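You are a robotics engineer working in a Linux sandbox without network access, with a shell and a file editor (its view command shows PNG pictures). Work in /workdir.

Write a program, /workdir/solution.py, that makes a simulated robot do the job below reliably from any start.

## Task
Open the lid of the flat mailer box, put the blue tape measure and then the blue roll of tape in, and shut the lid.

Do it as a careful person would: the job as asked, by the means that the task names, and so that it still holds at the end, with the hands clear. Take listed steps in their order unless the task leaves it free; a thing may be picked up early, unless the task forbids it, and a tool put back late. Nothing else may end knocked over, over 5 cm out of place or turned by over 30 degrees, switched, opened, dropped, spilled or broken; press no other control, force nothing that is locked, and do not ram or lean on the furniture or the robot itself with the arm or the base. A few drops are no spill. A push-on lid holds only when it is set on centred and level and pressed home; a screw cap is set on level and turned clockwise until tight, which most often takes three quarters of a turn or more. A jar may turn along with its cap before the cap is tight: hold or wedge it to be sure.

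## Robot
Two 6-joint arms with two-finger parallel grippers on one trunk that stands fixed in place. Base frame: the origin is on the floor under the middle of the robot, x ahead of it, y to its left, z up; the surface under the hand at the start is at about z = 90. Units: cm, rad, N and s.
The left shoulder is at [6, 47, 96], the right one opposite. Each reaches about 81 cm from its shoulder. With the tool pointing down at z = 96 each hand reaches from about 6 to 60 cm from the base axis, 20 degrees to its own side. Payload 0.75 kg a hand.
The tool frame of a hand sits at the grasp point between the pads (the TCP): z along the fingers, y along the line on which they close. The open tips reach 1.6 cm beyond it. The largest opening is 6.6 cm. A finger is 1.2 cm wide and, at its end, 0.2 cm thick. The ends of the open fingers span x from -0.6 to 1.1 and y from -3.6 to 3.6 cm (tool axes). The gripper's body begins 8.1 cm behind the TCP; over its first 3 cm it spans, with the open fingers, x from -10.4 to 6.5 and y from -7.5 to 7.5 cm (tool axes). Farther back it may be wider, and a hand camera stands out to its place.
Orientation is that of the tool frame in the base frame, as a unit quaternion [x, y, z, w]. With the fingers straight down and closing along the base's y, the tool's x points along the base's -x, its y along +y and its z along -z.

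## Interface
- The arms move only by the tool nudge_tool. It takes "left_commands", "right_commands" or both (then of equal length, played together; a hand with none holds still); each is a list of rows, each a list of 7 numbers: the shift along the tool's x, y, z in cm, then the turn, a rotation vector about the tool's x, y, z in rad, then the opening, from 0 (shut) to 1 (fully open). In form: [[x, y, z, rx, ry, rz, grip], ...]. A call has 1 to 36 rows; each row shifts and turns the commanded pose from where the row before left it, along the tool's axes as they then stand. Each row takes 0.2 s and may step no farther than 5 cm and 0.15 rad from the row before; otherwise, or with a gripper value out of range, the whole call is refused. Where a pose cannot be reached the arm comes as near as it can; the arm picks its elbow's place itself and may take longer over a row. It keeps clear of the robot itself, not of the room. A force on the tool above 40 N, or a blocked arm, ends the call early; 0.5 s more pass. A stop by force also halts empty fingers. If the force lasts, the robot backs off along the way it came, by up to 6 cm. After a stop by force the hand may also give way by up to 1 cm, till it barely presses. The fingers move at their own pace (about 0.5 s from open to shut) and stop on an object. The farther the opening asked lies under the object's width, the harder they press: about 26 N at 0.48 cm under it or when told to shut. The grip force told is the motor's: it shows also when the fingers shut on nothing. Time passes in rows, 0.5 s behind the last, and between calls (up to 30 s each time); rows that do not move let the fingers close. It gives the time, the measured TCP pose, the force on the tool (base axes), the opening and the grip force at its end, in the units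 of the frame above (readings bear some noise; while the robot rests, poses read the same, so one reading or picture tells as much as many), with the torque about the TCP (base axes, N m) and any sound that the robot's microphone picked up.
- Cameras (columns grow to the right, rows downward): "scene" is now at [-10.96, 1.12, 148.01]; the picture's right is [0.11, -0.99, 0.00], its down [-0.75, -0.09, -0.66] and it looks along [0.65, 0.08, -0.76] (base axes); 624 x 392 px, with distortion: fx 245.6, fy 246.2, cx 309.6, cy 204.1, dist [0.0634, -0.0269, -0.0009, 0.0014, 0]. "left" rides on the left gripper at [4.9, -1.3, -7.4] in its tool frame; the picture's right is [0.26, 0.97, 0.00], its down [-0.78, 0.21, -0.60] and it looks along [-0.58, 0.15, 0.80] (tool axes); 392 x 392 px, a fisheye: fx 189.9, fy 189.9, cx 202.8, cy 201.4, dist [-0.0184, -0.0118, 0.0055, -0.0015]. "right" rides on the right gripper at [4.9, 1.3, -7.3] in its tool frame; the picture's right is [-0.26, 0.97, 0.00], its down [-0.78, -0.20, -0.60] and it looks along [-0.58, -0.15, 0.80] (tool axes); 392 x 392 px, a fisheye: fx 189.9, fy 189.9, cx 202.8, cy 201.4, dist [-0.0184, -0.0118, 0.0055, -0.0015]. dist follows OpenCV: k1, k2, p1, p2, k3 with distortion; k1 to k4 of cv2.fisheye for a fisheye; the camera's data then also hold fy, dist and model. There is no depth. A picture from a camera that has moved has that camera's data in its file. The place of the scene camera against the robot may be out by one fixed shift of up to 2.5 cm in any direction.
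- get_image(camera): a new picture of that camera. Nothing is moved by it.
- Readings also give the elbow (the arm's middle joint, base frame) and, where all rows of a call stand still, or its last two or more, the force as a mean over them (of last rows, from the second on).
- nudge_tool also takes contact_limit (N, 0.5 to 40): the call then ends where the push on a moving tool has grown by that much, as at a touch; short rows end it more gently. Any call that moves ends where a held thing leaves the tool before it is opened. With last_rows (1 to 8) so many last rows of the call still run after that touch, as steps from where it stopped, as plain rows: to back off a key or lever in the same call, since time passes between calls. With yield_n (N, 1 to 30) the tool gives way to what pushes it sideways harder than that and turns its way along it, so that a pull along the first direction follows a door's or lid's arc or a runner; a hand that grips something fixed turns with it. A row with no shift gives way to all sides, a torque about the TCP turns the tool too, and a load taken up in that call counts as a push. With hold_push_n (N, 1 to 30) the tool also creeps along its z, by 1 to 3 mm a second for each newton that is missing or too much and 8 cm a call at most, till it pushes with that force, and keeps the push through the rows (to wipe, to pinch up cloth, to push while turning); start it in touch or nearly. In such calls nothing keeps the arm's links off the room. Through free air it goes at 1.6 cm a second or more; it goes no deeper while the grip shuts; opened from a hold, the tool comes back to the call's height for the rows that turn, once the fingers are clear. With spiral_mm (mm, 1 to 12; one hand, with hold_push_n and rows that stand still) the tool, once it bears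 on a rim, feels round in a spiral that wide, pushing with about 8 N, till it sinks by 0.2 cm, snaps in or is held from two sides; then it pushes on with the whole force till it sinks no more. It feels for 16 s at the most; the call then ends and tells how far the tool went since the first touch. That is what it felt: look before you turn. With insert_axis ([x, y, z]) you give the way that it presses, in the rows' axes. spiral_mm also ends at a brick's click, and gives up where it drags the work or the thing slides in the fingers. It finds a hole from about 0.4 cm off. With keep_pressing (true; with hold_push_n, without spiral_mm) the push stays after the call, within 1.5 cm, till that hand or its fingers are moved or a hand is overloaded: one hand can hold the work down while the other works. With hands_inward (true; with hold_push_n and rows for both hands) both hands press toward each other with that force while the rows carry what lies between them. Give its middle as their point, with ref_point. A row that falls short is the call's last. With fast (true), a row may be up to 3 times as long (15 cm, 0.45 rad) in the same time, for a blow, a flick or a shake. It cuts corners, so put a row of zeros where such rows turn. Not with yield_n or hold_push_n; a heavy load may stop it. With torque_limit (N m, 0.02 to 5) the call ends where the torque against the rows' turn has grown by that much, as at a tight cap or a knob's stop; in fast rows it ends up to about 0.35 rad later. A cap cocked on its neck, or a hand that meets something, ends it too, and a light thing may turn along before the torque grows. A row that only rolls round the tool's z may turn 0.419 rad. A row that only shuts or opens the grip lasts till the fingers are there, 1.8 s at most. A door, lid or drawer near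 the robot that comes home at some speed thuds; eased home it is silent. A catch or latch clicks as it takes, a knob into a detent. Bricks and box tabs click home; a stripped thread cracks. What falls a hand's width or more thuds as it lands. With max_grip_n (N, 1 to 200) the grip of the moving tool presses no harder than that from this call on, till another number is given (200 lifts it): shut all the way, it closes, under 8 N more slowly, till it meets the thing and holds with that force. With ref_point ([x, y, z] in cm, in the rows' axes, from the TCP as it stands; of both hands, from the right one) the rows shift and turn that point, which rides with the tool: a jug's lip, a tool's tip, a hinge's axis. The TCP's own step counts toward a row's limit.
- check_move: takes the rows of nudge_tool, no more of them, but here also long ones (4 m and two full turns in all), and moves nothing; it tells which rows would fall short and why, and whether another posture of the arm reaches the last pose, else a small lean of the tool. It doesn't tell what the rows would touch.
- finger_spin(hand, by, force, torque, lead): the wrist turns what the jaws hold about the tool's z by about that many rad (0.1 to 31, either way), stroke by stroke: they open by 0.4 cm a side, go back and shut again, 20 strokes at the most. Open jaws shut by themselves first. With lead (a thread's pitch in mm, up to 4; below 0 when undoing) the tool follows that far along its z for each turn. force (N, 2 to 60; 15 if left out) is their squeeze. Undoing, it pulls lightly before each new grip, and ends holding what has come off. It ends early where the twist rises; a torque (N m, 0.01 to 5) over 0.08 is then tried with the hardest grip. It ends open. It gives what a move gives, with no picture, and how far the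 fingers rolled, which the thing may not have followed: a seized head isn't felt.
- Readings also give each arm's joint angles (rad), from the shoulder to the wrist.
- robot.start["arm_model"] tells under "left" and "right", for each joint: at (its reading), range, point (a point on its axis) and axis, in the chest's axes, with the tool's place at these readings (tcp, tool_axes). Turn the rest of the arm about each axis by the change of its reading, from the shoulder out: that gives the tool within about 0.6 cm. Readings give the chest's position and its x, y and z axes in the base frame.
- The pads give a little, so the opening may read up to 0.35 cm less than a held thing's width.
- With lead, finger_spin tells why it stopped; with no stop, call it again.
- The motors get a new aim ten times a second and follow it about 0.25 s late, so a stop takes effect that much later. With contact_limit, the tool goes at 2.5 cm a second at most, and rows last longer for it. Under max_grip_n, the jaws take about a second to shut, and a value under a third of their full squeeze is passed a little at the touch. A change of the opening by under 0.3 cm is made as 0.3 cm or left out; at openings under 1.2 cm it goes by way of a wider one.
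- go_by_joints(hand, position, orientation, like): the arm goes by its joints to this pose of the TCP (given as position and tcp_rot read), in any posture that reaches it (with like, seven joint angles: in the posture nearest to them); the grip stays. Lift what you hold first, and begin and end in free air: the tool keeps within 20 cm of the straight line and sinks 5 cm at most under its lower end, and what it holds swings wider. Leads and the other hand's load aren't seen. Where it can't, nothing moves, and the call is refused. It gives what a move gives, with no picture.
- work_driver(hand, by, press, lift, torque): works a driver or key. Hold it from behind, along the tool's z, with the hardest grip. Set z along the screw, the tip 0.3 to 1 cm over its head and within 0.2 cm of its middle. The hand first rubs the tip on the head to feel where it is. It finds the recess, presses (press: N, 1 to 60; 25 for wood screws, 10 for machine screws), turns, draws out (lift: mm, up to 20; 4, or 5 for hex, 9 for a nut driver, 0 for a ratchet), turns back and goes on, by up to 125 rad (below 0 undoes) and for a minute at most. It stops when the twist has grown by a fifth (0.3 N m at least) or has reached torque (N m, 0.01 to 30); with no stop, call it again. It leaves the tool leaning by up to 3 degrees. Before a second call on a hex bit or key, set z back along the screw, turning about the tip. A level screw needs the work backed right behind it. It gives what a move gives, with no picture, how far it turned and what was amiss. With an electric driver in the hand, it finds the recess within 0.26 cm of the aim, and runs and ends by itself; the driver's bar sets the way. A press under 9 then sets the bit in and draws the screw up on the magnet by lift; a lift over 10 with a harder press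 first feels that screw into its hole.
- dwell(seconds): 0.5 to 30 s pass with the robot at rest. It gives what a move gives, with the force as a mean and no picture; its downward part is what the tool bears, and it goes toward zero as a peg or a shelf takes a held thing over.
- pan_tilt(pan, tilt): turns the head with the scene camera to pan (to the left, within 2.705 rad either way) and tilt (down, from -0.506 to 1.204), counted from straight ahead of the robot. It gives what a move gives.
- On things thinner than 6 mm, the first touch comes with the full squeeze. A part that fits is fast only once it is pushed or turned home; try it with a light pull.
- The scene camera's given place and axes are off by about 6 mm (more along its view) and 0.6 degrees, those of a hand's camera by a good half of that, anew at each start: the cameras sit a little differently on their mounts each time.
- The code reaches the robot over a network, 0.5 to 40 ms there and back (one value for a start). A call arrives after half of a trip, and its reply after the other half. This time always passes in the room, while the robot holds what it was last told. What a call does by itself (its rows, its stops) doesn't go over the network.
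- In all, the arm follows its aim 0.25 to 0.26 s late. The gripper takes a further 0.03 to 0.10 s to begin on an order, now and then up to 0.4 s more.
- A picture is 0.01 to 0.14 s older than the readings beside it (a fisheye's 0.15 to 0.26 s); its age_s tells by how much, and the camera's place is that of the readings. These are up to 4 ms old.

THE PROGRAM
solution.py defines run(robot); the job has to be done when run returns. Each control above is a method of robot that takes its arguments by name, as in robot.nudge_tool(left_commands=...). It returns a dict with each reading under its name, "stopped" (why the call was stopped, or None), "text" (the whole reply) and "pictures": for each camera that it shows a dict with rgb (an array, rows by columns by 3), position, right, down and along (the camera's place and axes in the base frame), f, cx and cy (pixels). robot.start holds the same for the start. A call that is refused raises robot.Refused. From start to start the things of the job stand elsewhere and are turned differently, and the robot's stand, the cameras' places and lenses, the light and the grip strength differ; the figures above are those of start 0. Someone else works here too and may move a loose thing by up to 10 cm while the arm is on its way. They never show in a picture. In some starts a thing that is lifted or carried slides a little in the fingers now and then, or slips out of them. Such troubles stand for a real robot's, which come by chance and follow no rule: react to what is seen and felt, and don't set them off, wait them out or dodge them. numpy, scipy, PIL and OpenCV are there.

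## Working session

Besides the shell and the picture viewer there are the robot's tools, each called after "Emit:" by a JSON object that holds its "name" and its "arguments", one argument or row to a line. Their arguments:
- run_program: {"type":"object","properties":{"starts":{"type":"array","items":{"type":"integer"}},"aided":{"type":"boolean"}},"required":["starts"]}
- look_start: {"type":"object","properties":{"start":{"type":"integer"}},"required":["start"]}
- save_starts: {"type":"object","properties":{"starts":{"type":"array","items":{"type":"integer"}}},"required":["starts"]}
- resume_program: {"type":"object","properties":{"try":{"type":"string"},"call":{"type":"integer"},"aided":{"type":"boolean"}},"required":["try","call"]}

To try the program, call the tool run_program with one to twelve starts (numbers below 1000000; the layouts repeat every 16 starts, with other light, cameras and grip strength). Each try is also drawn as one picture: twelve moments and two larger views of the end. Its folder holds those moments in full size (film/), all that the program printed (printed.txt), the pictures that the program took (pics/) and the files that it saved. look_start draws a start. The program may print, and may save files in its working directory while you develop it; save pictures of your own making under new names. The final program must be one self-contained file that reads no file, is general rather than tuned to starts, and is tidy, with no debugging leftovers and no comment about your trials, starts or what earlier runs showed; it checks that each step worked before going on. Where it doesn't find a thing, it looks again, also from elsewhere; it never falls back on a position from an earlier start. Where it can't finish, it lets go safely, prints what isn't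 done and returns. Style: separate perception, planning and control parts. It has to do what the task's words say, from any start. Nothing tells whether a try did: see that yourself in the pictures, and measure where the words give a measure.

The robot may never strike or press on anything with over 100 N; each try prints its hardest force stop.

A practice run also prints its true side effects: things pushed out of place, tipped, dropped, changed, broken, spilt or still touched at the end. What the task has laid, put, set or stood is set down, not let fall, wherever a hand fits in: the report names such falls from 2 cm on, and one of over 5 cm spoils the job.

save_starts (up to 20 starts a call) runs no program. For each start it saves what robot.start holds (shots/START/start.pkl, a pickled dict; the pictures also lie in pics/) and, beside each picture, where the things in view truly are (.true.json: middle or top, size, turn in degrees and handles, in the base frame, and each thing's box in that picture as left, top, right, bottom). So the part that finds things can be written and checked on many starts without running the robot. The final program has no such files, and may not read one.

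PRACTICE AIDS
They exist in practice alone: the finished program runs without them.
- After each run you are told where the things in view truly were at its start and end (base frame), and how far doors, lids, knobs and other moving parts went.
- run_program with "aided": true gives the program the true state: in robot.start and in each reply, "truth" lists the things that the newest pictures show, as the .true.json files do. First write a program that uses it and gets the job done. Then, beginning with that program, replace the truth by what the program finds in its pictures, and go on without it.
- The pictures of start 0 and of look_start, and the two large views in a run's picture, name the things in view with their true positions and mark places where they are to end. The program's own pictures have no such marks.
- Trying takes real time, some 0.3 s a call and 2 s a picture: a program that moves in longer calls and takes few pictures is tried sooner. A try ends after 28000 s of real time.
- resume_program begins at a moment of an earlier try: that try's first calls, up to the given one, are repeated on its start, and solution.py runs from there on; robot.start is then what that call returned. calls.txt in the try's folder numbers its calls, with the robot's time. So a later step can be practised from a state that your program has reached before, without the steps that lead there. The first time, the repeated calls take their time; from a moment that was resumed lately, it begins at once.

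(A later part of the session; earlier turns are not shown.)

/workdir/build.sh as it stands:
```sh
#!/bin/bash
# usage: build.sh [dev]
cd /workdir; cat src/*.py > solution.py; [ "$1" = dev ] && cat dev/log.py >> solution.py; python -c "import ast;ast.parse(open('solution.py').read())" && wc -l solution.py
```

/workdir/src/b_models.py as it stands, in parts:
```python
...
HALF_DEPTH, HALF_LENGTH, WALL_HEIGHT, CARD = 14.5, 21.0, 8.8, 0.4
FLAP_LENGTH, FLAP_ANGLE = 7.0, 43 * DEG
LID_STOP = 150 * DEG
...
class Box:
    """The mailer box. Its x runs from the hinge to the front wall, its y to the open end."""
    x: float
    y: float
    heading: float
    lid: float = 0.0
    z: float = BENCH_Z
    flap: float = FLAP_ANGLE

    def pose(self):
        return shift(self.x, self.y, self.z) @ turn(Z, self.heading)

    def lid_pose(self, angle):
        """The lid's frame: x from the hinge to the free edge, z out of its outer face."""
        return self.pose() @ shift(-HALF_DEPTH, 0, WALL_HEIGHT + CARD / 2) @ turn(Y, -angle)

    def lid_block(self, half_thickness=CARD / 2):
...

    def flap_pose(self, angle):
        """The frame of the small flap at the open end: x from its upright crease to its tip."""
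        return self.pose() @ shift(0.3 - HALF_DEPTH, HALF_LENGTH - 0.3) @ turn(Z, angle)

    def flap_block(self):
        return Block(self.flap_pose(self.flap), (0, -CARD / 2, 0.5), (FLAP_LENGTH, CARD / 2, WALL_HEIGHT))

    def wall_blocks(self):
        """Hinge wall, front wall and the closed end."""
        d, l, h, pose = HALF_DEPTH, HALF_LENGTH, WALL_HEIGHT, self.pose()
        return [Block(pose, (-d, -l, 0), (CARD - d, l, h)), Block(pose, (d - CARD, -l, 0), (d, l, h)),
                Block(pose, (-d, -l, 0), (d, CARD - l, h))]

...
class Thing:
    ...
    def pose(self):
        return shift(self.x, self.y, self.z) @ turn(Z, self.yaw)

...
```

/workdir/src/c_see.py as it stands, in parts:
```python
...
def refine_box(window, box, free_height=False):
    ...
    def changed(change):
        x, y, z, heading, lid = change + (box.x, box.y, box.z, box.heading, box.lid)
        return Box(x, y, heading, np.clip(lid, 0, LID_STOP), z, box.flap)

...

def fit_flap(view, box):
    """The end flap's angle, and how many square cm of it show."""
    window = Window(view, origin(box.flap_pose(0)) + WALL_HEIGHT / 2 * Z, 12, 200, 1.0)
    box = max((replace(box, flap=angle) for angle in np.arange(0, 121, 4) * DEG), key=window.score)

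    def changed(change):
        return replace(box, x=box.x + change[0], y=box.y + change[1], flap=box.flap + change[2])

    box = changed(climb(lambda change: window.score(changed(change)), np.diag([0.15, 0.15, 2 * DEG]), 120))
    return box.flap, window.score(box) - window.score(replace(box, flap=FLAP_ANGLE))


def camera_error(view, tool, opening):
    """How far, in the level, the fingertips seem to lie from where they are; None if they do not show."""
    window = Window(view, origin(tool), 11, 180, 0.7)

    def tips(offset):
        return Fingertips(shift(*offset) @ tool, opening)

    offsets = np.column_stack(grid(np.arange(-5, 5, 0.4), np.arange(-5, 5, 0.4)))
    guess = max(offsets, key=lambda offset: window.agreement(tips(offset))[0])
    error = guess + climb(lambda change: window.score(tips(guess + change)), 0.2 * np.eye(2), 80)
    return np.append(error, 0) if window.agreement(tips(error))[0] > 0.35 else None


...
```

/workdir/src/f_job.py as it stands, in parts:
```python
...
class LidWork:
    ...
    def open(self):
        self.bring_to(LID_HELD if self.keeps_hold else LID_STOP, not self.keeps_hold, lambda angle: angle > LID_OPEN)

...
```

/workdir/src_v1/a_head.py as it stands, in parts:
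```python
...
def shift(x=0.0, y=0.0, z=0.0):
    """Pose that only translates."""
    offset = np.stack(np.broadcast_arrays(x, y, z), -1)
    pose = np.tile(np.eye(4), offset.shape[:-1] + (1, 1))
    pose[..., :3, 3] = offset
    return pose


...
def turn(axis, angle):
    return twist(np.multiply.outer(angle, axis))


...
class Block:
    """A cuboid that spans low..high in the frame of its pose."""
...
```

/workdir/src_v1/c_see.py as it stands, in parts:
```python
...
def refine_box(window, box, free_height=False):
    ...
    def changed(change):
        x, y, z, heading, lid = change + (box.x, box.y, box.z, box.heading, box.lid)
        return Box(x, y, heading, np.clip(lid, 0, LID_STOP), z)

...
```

```bash
cd /workdir && cp -r src src_v2 && python - <<'EOF'
import re
p='src/c_see.py'; s=open(p).read()
a=s.index('def fit_flap'); b=s.index('def camera_error')
s=s[:a]+s[b:]
s=s.replace("np.clip(lid, 0, LID_STOP), z, box.flap)","np.clip(lid, 0, LID_STOP), z)")
open(p,'w').write(s)
p='src/b_models.py'; s=open(p).read()
s=s.replace("    flap: float = FLAP_ANGLE\n","")
a=s.index('    def flap_pose'); b=s.index('    def wall_blocks')
s=s[:a]+'''    def flap_block(self):
        """The small flap at the open end, which stands out from the hinge wall."""
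        crease = self.pose() @ shift(0.3 - HALF_DEPTH, HALF_LENGTH - 0.3) @ turn(Z, FLAP_ANGLE)
        return Block(crease, (0, -CARD / 2, 0.5), (FLAP_LENGTH, CARD / 2, WALL_HEIGHT))

'''+s[b:]
open(p,'w').write(s)
EOF
diff -r src_v1 src | head -150; cd dev; time python t_scene.py "[None]"; time python t_look.py
```

```text
diff -r src_v1/b_models.py src/b_models.py
39,40c39,41
<         root = shift(0.3 - HALF_DEPTH, HALF_LENGTH - 0.3) @ turn(Z, FLAP_ANGLE)
<         return Block(self.pose() @ root, (0, -CARD / 2, 0.5), (FLAP_LENGTH, CARD / 2, WALL_HEIGHT))
---
>         """The small flap at the open end, which stands out from the hinge wall."""
>         crease = self.pose() @ shift(0.3 - HALF_DEPTH, HALF_LENGTH - 0.3) @ turn(Z, FLAP_ANGLE)
>         return Block(crease, (0, -CARD / 2, 0.5), (FLAP_LENGTH, CARD / 2, WALL_HEIGHT))
diff -r src_v1/c_see.py src/c_see.py
32c32
<     is_brown = ramp(tint, 0.03, 0.1) * ramp(tint, 0.4, 0.3) * ramp(cool, 0.14, 0.02) * ramp(light, 0.22, 0.37)
---
>     is_brown = ramp(tint, 0.03, 0.085) * ramp(tint, 0.4, 0.3) * ramp(cool, 0.14, 0.02) * ramp(light, 0.22, 0.37)
210c210
<     return box if fine.agreement(box)[0] > 0.4 else None
---
>     return box if fine.agreement(box)[0] > 0.25 else None
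234a235
>     dark_around: float
238c239
<         if self.agreement < 0.3 or self.in_sight < 0.4:
---
>         if self.agreement < 0.3 or self.in_sight < 0.4 or self.dark_around > 0.5:
281,282c282,286
<     blue = (window.evidence[BLUE] + window.clear).ravel()[window.draw(thing) > 0] / 2
<     return Sighting(thing, window.score(thing), *window.agreement(thing), window.pixel_area * blue.sum())
---
>     inside = ndimage.binary_fill_holes(window.draw(thing).reshape(window.clear.shape))
>     around = ndimage.binary_dilation(inside, iterations=14) & ~ndimage.binary_dilation(inside, iterations=5)
>     blue, dark = (window.evidence[[BLUE, DARK]] + window.clear) / 2
>     return Sighting(thing, window.score(thing), *window.agreement(thing), window.pixel_area * blue[inside].sum(),
>                     0 if view.on_hand else dark[around].sum() / (window.clear[around].sum() + 1))
diff -r src_v1/d_plan.py src/d_plan.py
125c125,131
< def best_heights(arm, room, route, balls):
---
> def bowed(route, by):
>     """The route, bent sideways by that much in its middle."""
>     sideways = unit(np.cross(Z, origin(route[-1]) - origin(route[0])))
>     return shift(*np.outer(sideways, by * np.sin(np.linspace(0, np.pi, len(route))))) @ route
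> 
> 
> def best_heights(arm, room, route, balls, keep_low=False):
135c141,142
<     clearance = np.minimum(clearance, over_bench(poses, balls).ravel())
---
>     margin, height_cost = (0.7, 0.04) if keep_low else (0, 0)
>     clearance = np.minimum(clearance - margin, over_bench(poses, balls).ravel() + margin)
136a144
>     costs += height_cost * (levels - levels[0])
150,152c158,170
< def plan_travel(arm, room, start, goal, balls):
<     """A free path from start to goal: straight, with the wrist going either way round, or by a point aside."""
<     routes = [between(start, goal), between(start, goal, long_way=True)]
---
> def fall_risk(room, route, load):
>     """Cost of carrying a load far, above other things, or near the bench's edge."""
>     below = transform(route, load[:, :3]) * (1, 1, 0) + (BENCH_Z + 2) * Z
>     to_things, to_edge = room.distance(below).min(-1), below[..., 0].min(-1) - BENCH_FRONT
>     return np.sum(shortfall(to_things, 7.0) + 8 * shortfall(to_edge, 12.0)) + 0.1 * length(np.diff(origin(route), axis=0)).sum()
> 
> 
> def plan_travel(arm, room, start, goal, balls, load=None):
>     """A free path from start to goal: straight, with the wrist going either way round, or by a point aside.
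> 
>     A load (balls in the tool frame) is carried low, and round other things rather than over them.
>     """
>     routes = [np.array([start, *between(start, goal, long_way)]) for long_way in (False, True)]
155,157c173,183
<         routes.append(np.concatenate([between(start, aside), between(aside, goal)]))
<     cost, path = min((best_heights(arm, room, np.concatenate([[start], route]), balls) for route in routes),
<                      key=lambda way: way[0])
---
>         routes.append(np.array([start, *between(start, aside), *between(aside, goal)]))
>     if load is not None:
>         routes += [bowed(route, by) for route in routes[:2] for by in (-12, -8, -4, 4, 8, 12)]
> 
>     def rated(route):
>         if load is None:
>             return best_heights(arm, room, route, balls)
>         cost, path = best_heights(arm, room, route, np.vstack([balls, load]), keep_low=True)
>         return cost + fall_risk(room, route, load), path
> 
>     cost, path = min(map(rated, routes), key=lambda way: way[0])
340a367,374
> 
> 
> def plan_lift(arm, room, start, balls):
>     """Poses that lift a held thing, and take it a little away from whatever stands close beside it."""
>     aside = np.column_stack(grid(np.arange(-3, 4.0), np.arange(-3, 4.0)))
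>     stages = [shift(*(part * aside).T, 1.5 + part) @ start for part in (0.2, 0.5, 1)]
>     cost = sum(room.cost(arm, poses, balls) for poses in stages) + 0.1 * length(aside)
>     return [shift(z=1.5) @ start, stages[-1][cost.argmin()]]
diff -r src_v1/e_control.py src/e_control.py
96c96
<     def travel(self, room, goal, load=np.empty((0, 4))):
---
>     def travel(self, room, goal, load=None):
100,101c100
<         balls = np.vstack([hand_balls(max(self.width(), self.opening)), load])
<         path = plan_travel(self.arm, room, self.goal(), goal, balls)
---
>         path = plan_travel(self.arm, room, self.goal(), goal, hand_balls(max(self.width(), self.opening)), load)
diff -r src_v1/f_job.py src/f_job.py
272,273c272,274
<         hand.rise(2.5)
<         hand.travel(self.watch.room(without=shape.name), shift(z=3) @ goal, load_balls(shape, grip.in_thing))
---
>         room, load = self.watch.room(without=shape.name), load_balls(shape, grip.in_thing)
>         hand.move(plan_lift(hand.arm, room, hand.goal(), np.vstack([hand_balls(shape.width), load])), step=1.2)
>         hand.travel(room, shift(z=3) @ goal, load)
variant None
  tape measure missing [] wrong [] rms [0.44 0.36 3.25] max [0.96 0.85 9.2 ] min [12.9   0.41  0.46]
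  roll of tape missing [] wrong [] rms [0.33 0.24 0.  ] max [1.06 0.51 0.  ] min [10.2   0.84  1.81]
004_start1 33 roll in box ['1:none']
007_start3 14 tape  ['0:[ 1.23 -0.08  0.3 ] -3', '1:[ 1.23 -0.08  0.3 ] -3', '2:[ 1.23 -0.08  0.3 ] -3']
007_start3 27 tape in box ['0:[ 1.26 -0.75  0.2 ] -0', '1:[ 1.26 -0.75  0.2 ] -0', '2:[ 1.26 -0.75  0.2 ] -0']
85 views
real	1m43.606s
user	3m13.210s
sys	0m0.617s

real	5m52.901s
user	11m30.969s
sys	0m1.840s
```

```bash
cd /workdir && ./build.sh dev
```

```text
1644 solution.py
```

Emit:
{"name": "run_program", "arguments": {
  "starts": [92,108,124,140],
  "aided": true
}}

```text
start 92: the program ran to its end; ended at 323 s after 148 calls; force stops 0; side effects: none; picture: runs/021_start92/film.png
truly, at the start (base frame, cm): white-lined mailer box lid middle [37.7, -12.8, 99.0], turned to -0.0 degrees (shut 0.0, open 150.0); tape measure middle [27.1, 16.0, 93.3], turned -125.0 degrees; white-lined mailer box middle [37.7, -12.8, 94.4], turned 85.0 degrees; insulating tape roll middle [42.3, 15.4, 90.9], turned 114.0 degrees; cable reel fourth socket flap middle [56.8, 59.4, 106.4], turned to 0.0 degrees (shut 0.0, open 95.0); cable reel first socket flap middle [60.4, 55.3, 109.6], turned to 0.0 degrees (shut 0.0, open 95.0); staple gun lever middle [54.8, 30.6, 103.2], turned to -0.0 degrees (shut 0.0, open 22.0); cable reel third socket flap middle [58.8, 57.0, 100.9], turned to -0.0 degrees (shut 0.0, open 95.0); cable reel second socket flap middle [62.5, 53.0, 104.1], turned to -0.0 degrees (shut 0.0, open 95.0); staple gun middle [54.5, 28.6, 96.1], turned -99.0 degrees; tape gun middle [42.6, -74.9, 93.3], turned -86.0 degrees; tape gun tape roll middle [49.8, -68.8, 92.8], turned to 0.1 degrees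 (shut 0.0, open 360.0); order box long front flap middle [60.4, -25.0, 104.6], turned to 108.0 degrees (shut 0.0, open 190.0); cable reel drum middle [65.4, 61.3, 105.2], turned to 0.0 degrees (shut 0.0, open 360.0); tape gun middle [63.8, -53.6, 93.3], turned -112.0 degrees; white-lined mailer box end flap middle [28.3, 11.5, 94.6], turned to 43.0 degrees (shut 0.0, open 120.0)
truly, at the end (base frame, cm): white-lined mailer box lid middle [36.3, -12.5, 99.0], turned to -0.0 degrees (shut 0.0, open 150.0); tape measure middle [30.3, -6.8, 93.7], turned -74.0 degrees; white-lined mailer box middle [36.3, -12.5, 94.4], turned 88.0 degrees; insulating tape roll middle [40.2, -2.2, 91.3], turned 97.0 degrees; cable reel fourth socket flap middle [56.8, 59.4, 106.4], turned to 0.0 degrees (shut 0.0, open 95.0); marker cap middle [42.8, -91.0, 91.0], turned -84.0 degrees; tape gun middle [42.6, -74.9, 93.3], turned -86.0 degrees; cable reel first socket flap middle [60.4, 55.3, 109.6], turned to 0.0 degrees (shut 0.0, open 95.0); staple gun lever middle [54.8, 30.6, 103.2], turned to -0.0 degrees (shut 0.0, open 22.0); tape gun pressure roller middle [47.0, -80.3, 93.6], turned to -0.0 degrees (shut 0.0, open 360.0); cable reel third socket flap middle [58.8, 57.0, 100.9], turned to -0.0 degrees (shut 0.0, open 95.0); cable reel second socket flap middle [62.5, 53.0, 104.1], turned to -0.0 degrees (shut 0.0, open 95.0); marker pen middle [48.2, -90.4, 90.8], turned -84.0 degrees; staple gun middle [54.5, 28.6, 96.1], turned -99.0 degrees; sachet middle [36.4, -116.4, 90.8]; cable reel drum middle [65.4, 61.3, 105.2], turned to 0.0 degrees (shut 0.0, open 360.0)
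truly, parts that move: white-lined mailer box lid turns from 0 (shut) to 150 (open) degrees: -0 at the start, -0 to 150 on the way, -0 at the end; cable reel fourth socket flap turns from 0 (shut) to 95 (open) degrees: 0 at the start, 0 to 0 on the way, 0 at the end; cable reel first socket flap turns from 0 (shut) to 95 (open) degrees: 0 at the start, 0 to 0 on the way, 0 at the end; staple gun lever turns from 0 (shut) to 22 (open) degrees: -0 at the start, -0 to -0 on the way, -0 at the end; cable reel third socket flap turns from 0 (shut) to 95 (open) degrees: -0 at the start, -0 to -0 on the way, -0 at the end; cable reel second socket flap turns from 0 (shut) to 95 (open) degrees: -0 at the start, -0 to -0 on the way, -0 at the end; tape gun tape roll turns from 0 (shut) to 360 (open) degrees: 0.1 at the start, 0.1 to 0.1 on the way, 0.1 at the end; order box long front flap turns from 0 (shut) to 190 (open) degrees: 108 at the start, 108 to 108 on the way, 108 at the end
Trying the roll of tape again: the left hand was stopped: stopped in row 12 (left hand): the held thing left the tool; the commanded pose is now the measured one.
Done: both things are in the box, and its lid is shut.

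start 108: the program ran to its end; ended at 267 s after 120 calls; force stops 0; side effects: none; picture: runs/021_start108/film.png
truly, at the start (base frame, cm): white-lined mailer box lid middle [37.7, -12.8, 99.0], turned to -0.0 degrees (shut 0.0, open 150.0); tape measure middle [27.1, 16.0, 93.3], turned -125.0 degrees; white-lined mailer box middle [37.7, -12.8, 94.4], turned 85.0 degrees; insulating tape roll middle [42.3, 15.4, 90.9], turned 114.0 degrees; cable reel fourth socket flap middle [56.8, 59.4, 106.4], turned to 0.0 degrees (shut 0.0, open 95.0); cable reel first socket flap middle [60.4, 55.3, 109.6], turned to 0.0 degrees (shut 0.0, open 95.0); staple gun lever middle [54.8, 30.6, 103.2], turned to -0.0 degrees (shut 0.0, open 22.0); cable reel third socket flap middle [58.8, 57.0, 100.9], turned to -0.0 degrees (shut 0.0, open 95.0); cable reel second socket flap middle [62.5, 53.0, 104.1], turned to -0.0 degrees (shut 0.0, open 95.0); staple gun middle [54.5, 28.6, 96.1], turned -99.0 degrees; tape gun middle [42.6, -74.9, 93.3], turned -86.0 degrees; tape gun tape roll middle [49.8, -68.8, 92.8], turned to 0.1 degrees (shut 0.0, open 360.0); order box long front flap middle [60.4, -25.0, 104.6], turned to 108.0 degrees (shut 0.0, open 190.0); cable reel drum middle [65.4, 61.3, 105.2], turned to 0.0 degrees (shut 0.0, open 360.0); tape gun middle [63.8, -53.6, 93.3], turned -112.0 degrees; white-lined mailer box end flap middle [28.3, 11.5, 94.6], turned to 43.0 degrees (shut 0.0, open 120.0)
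truly, at the end (base frame, cm): white-lined mailer box lid middle [36.3, -12.3, 99.0], turned to -0.0 degrees (shut 0.0, open 150.0); tape measure middle [30.0, -1.8, 93.7], turned -92.0 degrees; white-lined mailer box middle [36.3, -12.3, 94.4], turned 88.0 degrees; insulating tape roll middle [43.1, -2.6, 91.3], turned 103.0 degrees; cable reel fourth socket flap middle [56.8, 59.4, 106.4], turned to 0.0 degrees (shut 0.0, open 95.0); marker cap middle [42.8, -91.0, 91.0], turned -84.0 degrees; tape gun middle [42.6, -74.9, 93.3], turned -86.0 degrees; cable reel first socket flap middle [60.4, 55.3, 109.6], turned to 0.0 degrees (shut 0.0, open 95.0); staple gun lever middle [54.8, 30.6, 103.2], turned to -0.0 degrees (shut 0.0, open 22.0); tape gun pressure roller middle [47.0, -80.3, 93.6], turned to -0.0 degrees (shut 0.0, open 360.0); cable reel third socket flap middle [58.8, 57.0, 100.9], turned to -0.0 degrees (shut 0.0, open 95.0); cable reel second socket flap middle [62.5, 53.0, 104.1], turned to -0.0 degrees (shut 0.0, open 95.0); staple gun middle [54.5, 28.6, 96.1], turned -99.0 degrees; marker pen middle [48.2, -90.4, 90.8], turned -84.0 degrees; sachet middle [36.4, -116.4, 90.8]; cable reel drum middle [65.4, 61.3, 105.2], turned to 0.0 degrees (shut 0.0, open 360.0)
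truly, parts that move: white-lined mailer box lid turns from 0 (shut) to 150 (open) degrees: -0 at the start, -0 to 150 on the way, -0 at the end; cable reel fourth socket flap turns from 0 (shut) to 95 (open) degrees: 0 at the start, 0 to 0 on the way, 0 at the end; cable reel first socket flap turns from 0 (shut) to 95 (open) degrees: 0 at the start, 0 to 0 on the way, 0 at the end; staple gun lever turns from 0 (shut) to 22 (open) degrees: -0 at the start, -0 to -0 on the way, -0 at the end; cable reel third socket flap turns from 0 (shut) to 95 (open) degrees: -0 at the start, -0 to -0 on the way, -0 at the end; cable reel second socket flap turns from 0 (shut) to 95 (open) degrees: -0 at the start, -0 to -0 on the way, -0 at the end; tape gun tape roll turns from 0 (shut) to 360 (open) degrees: 0.1 at the start, 0.1 to 0.1 on the way, 0.1 at the end; order box long front flap turns from 0 (shut) to 190 (open) degrees: 108 at the start, 108 to 108 on the way, 108 at the end
Done: both things are in the box, and its lid is shut.

start 124: the program ran to its end; ended at 274 s after 120 calls; force stops 0; side effects: none; picture: runs/021_start124/film.png
truly, at the start (base frame, cm): white-lined mailer box lid middle [37.7, -12.8, 99.0], turned to -0.0 degrees (shut 0.0, open 150.0); tape measure middle [27.1, 16.0, 93.3], turned -125.0 degrees; white-lined mailer box middle [37.7, -12.8, 94.4], turned 85.0 degrees; insulating tape roll middle [42.3, 15.4, 90.9], turned 114.0 degrees; cable reel fourth socket flap middle [56.8, 59.4, 106.4], turned to 0.0 degrees (shut 0.0, open 95.0); cable reel first socket flap middle [60.4, 55.3, 109.6], turned to 0.0 degrees (shut 0.0, open 95.0); staple gun lever middle [54.8, 30.6, 103.2], turned to -0.0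 degrees (shut 0.0, open 22.0); cable reel third socket flap middle [58.8, 57.0, 100.9], turned to -0.0 degrees (shut 0.0, open 95.0); cable reel second socket flap middle [62.5, 53.0, 104.1], turned to -0.0 degrees (shut 0.0, open 95.0); staple gun middle [54.5, 28.6, 96.1], turned -99.0 degrees; tape gun middle [42.6, -74.9, 93.3], turned -86.0 degrees; tape gun tape roll middle [49.8, -68.8, 92.8], turned to 0.1 degrees (shut 0.0, open 360.0); order box long front flap middle [60.4, -25.0, 104.6], turned to 108.0 degrees (shut 0.0, open 190.0); cable reel drum middle [65.4, 61.3, 105.2], turned to 0.0 degrees (shut 0.0, open 360.0); tape gun middle [63.8, -53.6, 93.3], turned -112.0 degrees; white-lined mailer box end flap middle [28.3, 11.5, 94.6], turned to 43.0 degrees (shut 0.0, open 120.0)
truly, at the end (base frame, cm): white-lined mailer box lid middle [37.1, -12.7, 99.0], turned to -0.0 degrees (shut 0.0, open 150.0); tape measure middle [44.6, -8.7, 93.7], turned -60.0 degrees; white-lined mailer box middle [37.1, -12.7, 94.4], turned 86.0 degrees; insulating tape roll middle [36.0, -3.9, 91.3], turned 101.0 degrees; cable reel fourth socket flap middle [56.8, 59.4, 106.4], turned to 0.0 degrees (shut 0.0, open 95.0); marker cap middle [42.8, -91.0, 91.0], turned -84.0 degrees; tape gun middle [42.6, -74.9, 93.3], turned -86.0 degrees; cable reel first socket flap middle [60.4, 55.3, 109.6], turned to 0.0 degrees (shut 0.0, open 95.0); staple gun lever middle [54.8, 30.6, 103.2], turned to -0.0 degrees (shut 0.0, open 22.0); tape gun pressure roller middle [47.0, -80.3, 93.6], turned to -0.0 degrees (shut 0.0, open 360.0); cable reel third socket flap middle [58.8, 57.0, 100.9], turned to -0.0 degrees (shut 0.0, open 95.0); cable reel second socket flap middle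 [62.5, 53.0, 104.1], turned to -0.0 degrees (shut 0.0, open 95.0); marker pen middle [48.2, -90.4, 90.8], turned -84.0 degrees; staple gun middle [54.5, 28.6, 96.1], turned -99.0 degrees; sachet middle [36.4, -116.4, 90.8]; cable reel drum middle [65.4, 61.3, 105.2], turned to 0.0 degrees (shut 0.0, open 360.0)
truly, parts that move: white-lined mailer box lid turns from 0 (shut) to 150 (open) degrees: -0 at the start, -0 to 150 on the way, -0 at the end; cable reel fourth socket flap turns from 0 (shut) to 95 (open) degrees: 0 at the start, 0 to 0 on the way, 0 at the end; cable reel first socket flap turns from 0 (shut) to 95 (open) degrees: 0 at the start, 0 to 0 on the way, 0 at the end; staple gun lever turns from 0 (shut) to 22 (open) degrees: -0 at the start, -0 to -0 on the way, -0 at the end; cable reel third socket flap turns from 0 (shut) to 95 (open) degrees: -0 at the start, -0 to -0 on the way, -0 at the end; cable reel second socket flap turns from 0 (shut) to 95 (open) degrees: -0 at the start, -0 to -0 on the way, -0 at the end; tape gun tape roll turns from 0 (shut) to 360 (open) degrees: 0.1 at the start, 0.1 to 0.1 on the way, 0.1 at the end; order box long front flap turns from 0 (shut) to 190 (open) degrees: 108 at the start, 108 to 108 on the way, 108 at the end
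Done: both things are in the box, and its lid is shut.

start 140: the program ran to its end; ended at 283 s after 116 calls; force stops 0; side effects: none; picture: runs/021_start140/film.png
truly, at the start (base frame, cm): white-lined mailer box lid middle [37.7, -12.8, 99.0], turned to -0.0 degrees (shut 0.0, open 150.0); tape measure middle [27.1, 16.0, 93.3], turned -125.0 degrees; white-lined mailer box middle [37.7, -12.8, 94.4], turned 85.0 degrees; insulating tape roll middle [42.3, 15.4, 90.9], turned 114.0 degrees; cable reel fourth socket flap middle [56.8, 59.4, 106.4], turned to 0.0 degrees (shut 0.0, open 95.0); cable reel first socket flap middle [60.4, 55.3, 109.6], turned to 0.0 degrees (shut 0.0, open 95.0); staple gun lever middle [54.8, 30.6, 103.2], turned to -0.0 degrees (shut 0.0, open 22.0); cable reel third socket flap middle [58.8, 57.0, 100.9], turned to -0.0 degrees (shut 0.0, open 95.0); cable reel second socket flap middle [62.5, 53.0, 104.1], turned to -0.0 degrees (shut 0.0, open 95.0); staple gun middle [54.5, 28.6, 96.1], turned -99.0 degrees; tape gun middle [42.6, -74.9, 93.3], turned -86.0 degrees; tape gun tape roll middle [49.8, -68.8, 92.8], turned to 0.1 degrees (shut 0.0, open 360.0); order box long front flap middle [60.4, -25.0, 104.6], turned to 108.0 degrees (shut 0.0, open 190.0); cable reel drum middle [65.4, 61.3, 105.2], turned to 0.0 degrees (shut 0.0, open 360.0); tape gun middle [63.8, -53.6, 93.3], turned -112.0 degrees; white-lined mailer box end flap middle [28.3, 11.5, 94.6], turned to 43.0 degrees (shut 0.0, open 120.0)
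truly, at the end (base frame, cm): white-lined mailer box lid middle [37.2, -12.6, 99.0], turned to -0.0 degrees (shut 0.0, open 150.0); tape measure middle [44.7, -8.2, 93.7], turned -59.0 degrees; white-lined mailer box middle [37.2, -12.6, 94.4], turned 86.0 degrees; insulating tape roll middle [35.8, -3.9, 91.3], turned 97.0 degrees; cable reel fourth socket flap middle [56.8, 59.4, 106.4], turned to 0.0 degrees (shut 0.0, open 95.0); marker cap middle [42.8, -91.0, 91.0], turned -84.0 degrees; tape gun middle [42.6, -74.9, 93.3], turned -86.0 degrees; cable reel first socket flap middle [60.4, 55.3, 109.6], turned to 0.0 degrees (shut 0.0, open 95.0); staple gun lever middle [54.8, 30.6, 103.2], turned to -0.0 degrees (shut 0.0, open 22.0); sachet middle [42.8, -99.5, 90.8]; tape gun pressure roller middle [47.0, -80.3, 93.6], turned to -0.0 degrees (shut 0.0, open 360.0); cable reel third socket flap middle [58.8, 57.0, 100.9], turned to -0.0 degrees (shut 0.0, open 95.0); cable reel second socket flap middle [62.5, 53.0, 104.1], turned to -0.0 degrees (shut 0.0, open 95.0); marker pen middle [48.2, -90.4, 90.8], turned -84.0 degrees; staple gun middle [54.5, 28.6, 96.1], turned -99.0 degrees; sachet middle [36.4, -116.4, 90.8]
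truly, parts that move: white-lined mailer box lid turns from 0 (shut) to 150 (open) degrees: -0 at the start, -0 to 150 on the way, -0 at the end; cable reel fourth socket flap turns from 0 (shut) to 95 (open) degrees: 0 at the start, 0 to 0 on the way, 0 at the end; cable reel first socket flap turns from 0 (shut) to 95 (open) degrees: 0 at the start, 0 to 0 on the way, 0 at the end; staple gun lever turns from 0 (shut) to 22 (open) degrees: -0 at the start, -0 to -0 on the way, -0 at the end; cable reel third socket flap turns from 0 (shut) to 95 (open) degrees: -0 at the start, -0 to -0 on the way, -0 at the end; cable reel second socket flap turns from 0 (shut) to 95 (open) degrees: -0 at the start, -0 to -0 on the way, -0 at the end; tape gun tape roll turns from 0 (shut) to 360 (open) degrees: 0.1 at the start, 0.1 to 0.1 on the way, 0.1 at the end; order box long front flap turns from 0 (shut) to 190 (open) degrees: 108 at the start, 108 to 108 on the way, 108 at the end
Done: both things are in the box, and its lid is shut.
```

```bash
cd /workdir && ./build.sh && python -m pyflakes solution.py 2>&1 | head; grep -n "truth\|pickle\|open(" solution.py
```

```text
1584 solution.py
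python3.13: No module named pyflakes
1399:    def open(self):
1533:        return [("find the box", self.prepare), ("open the lid", lambda: self.lid.open()),
```

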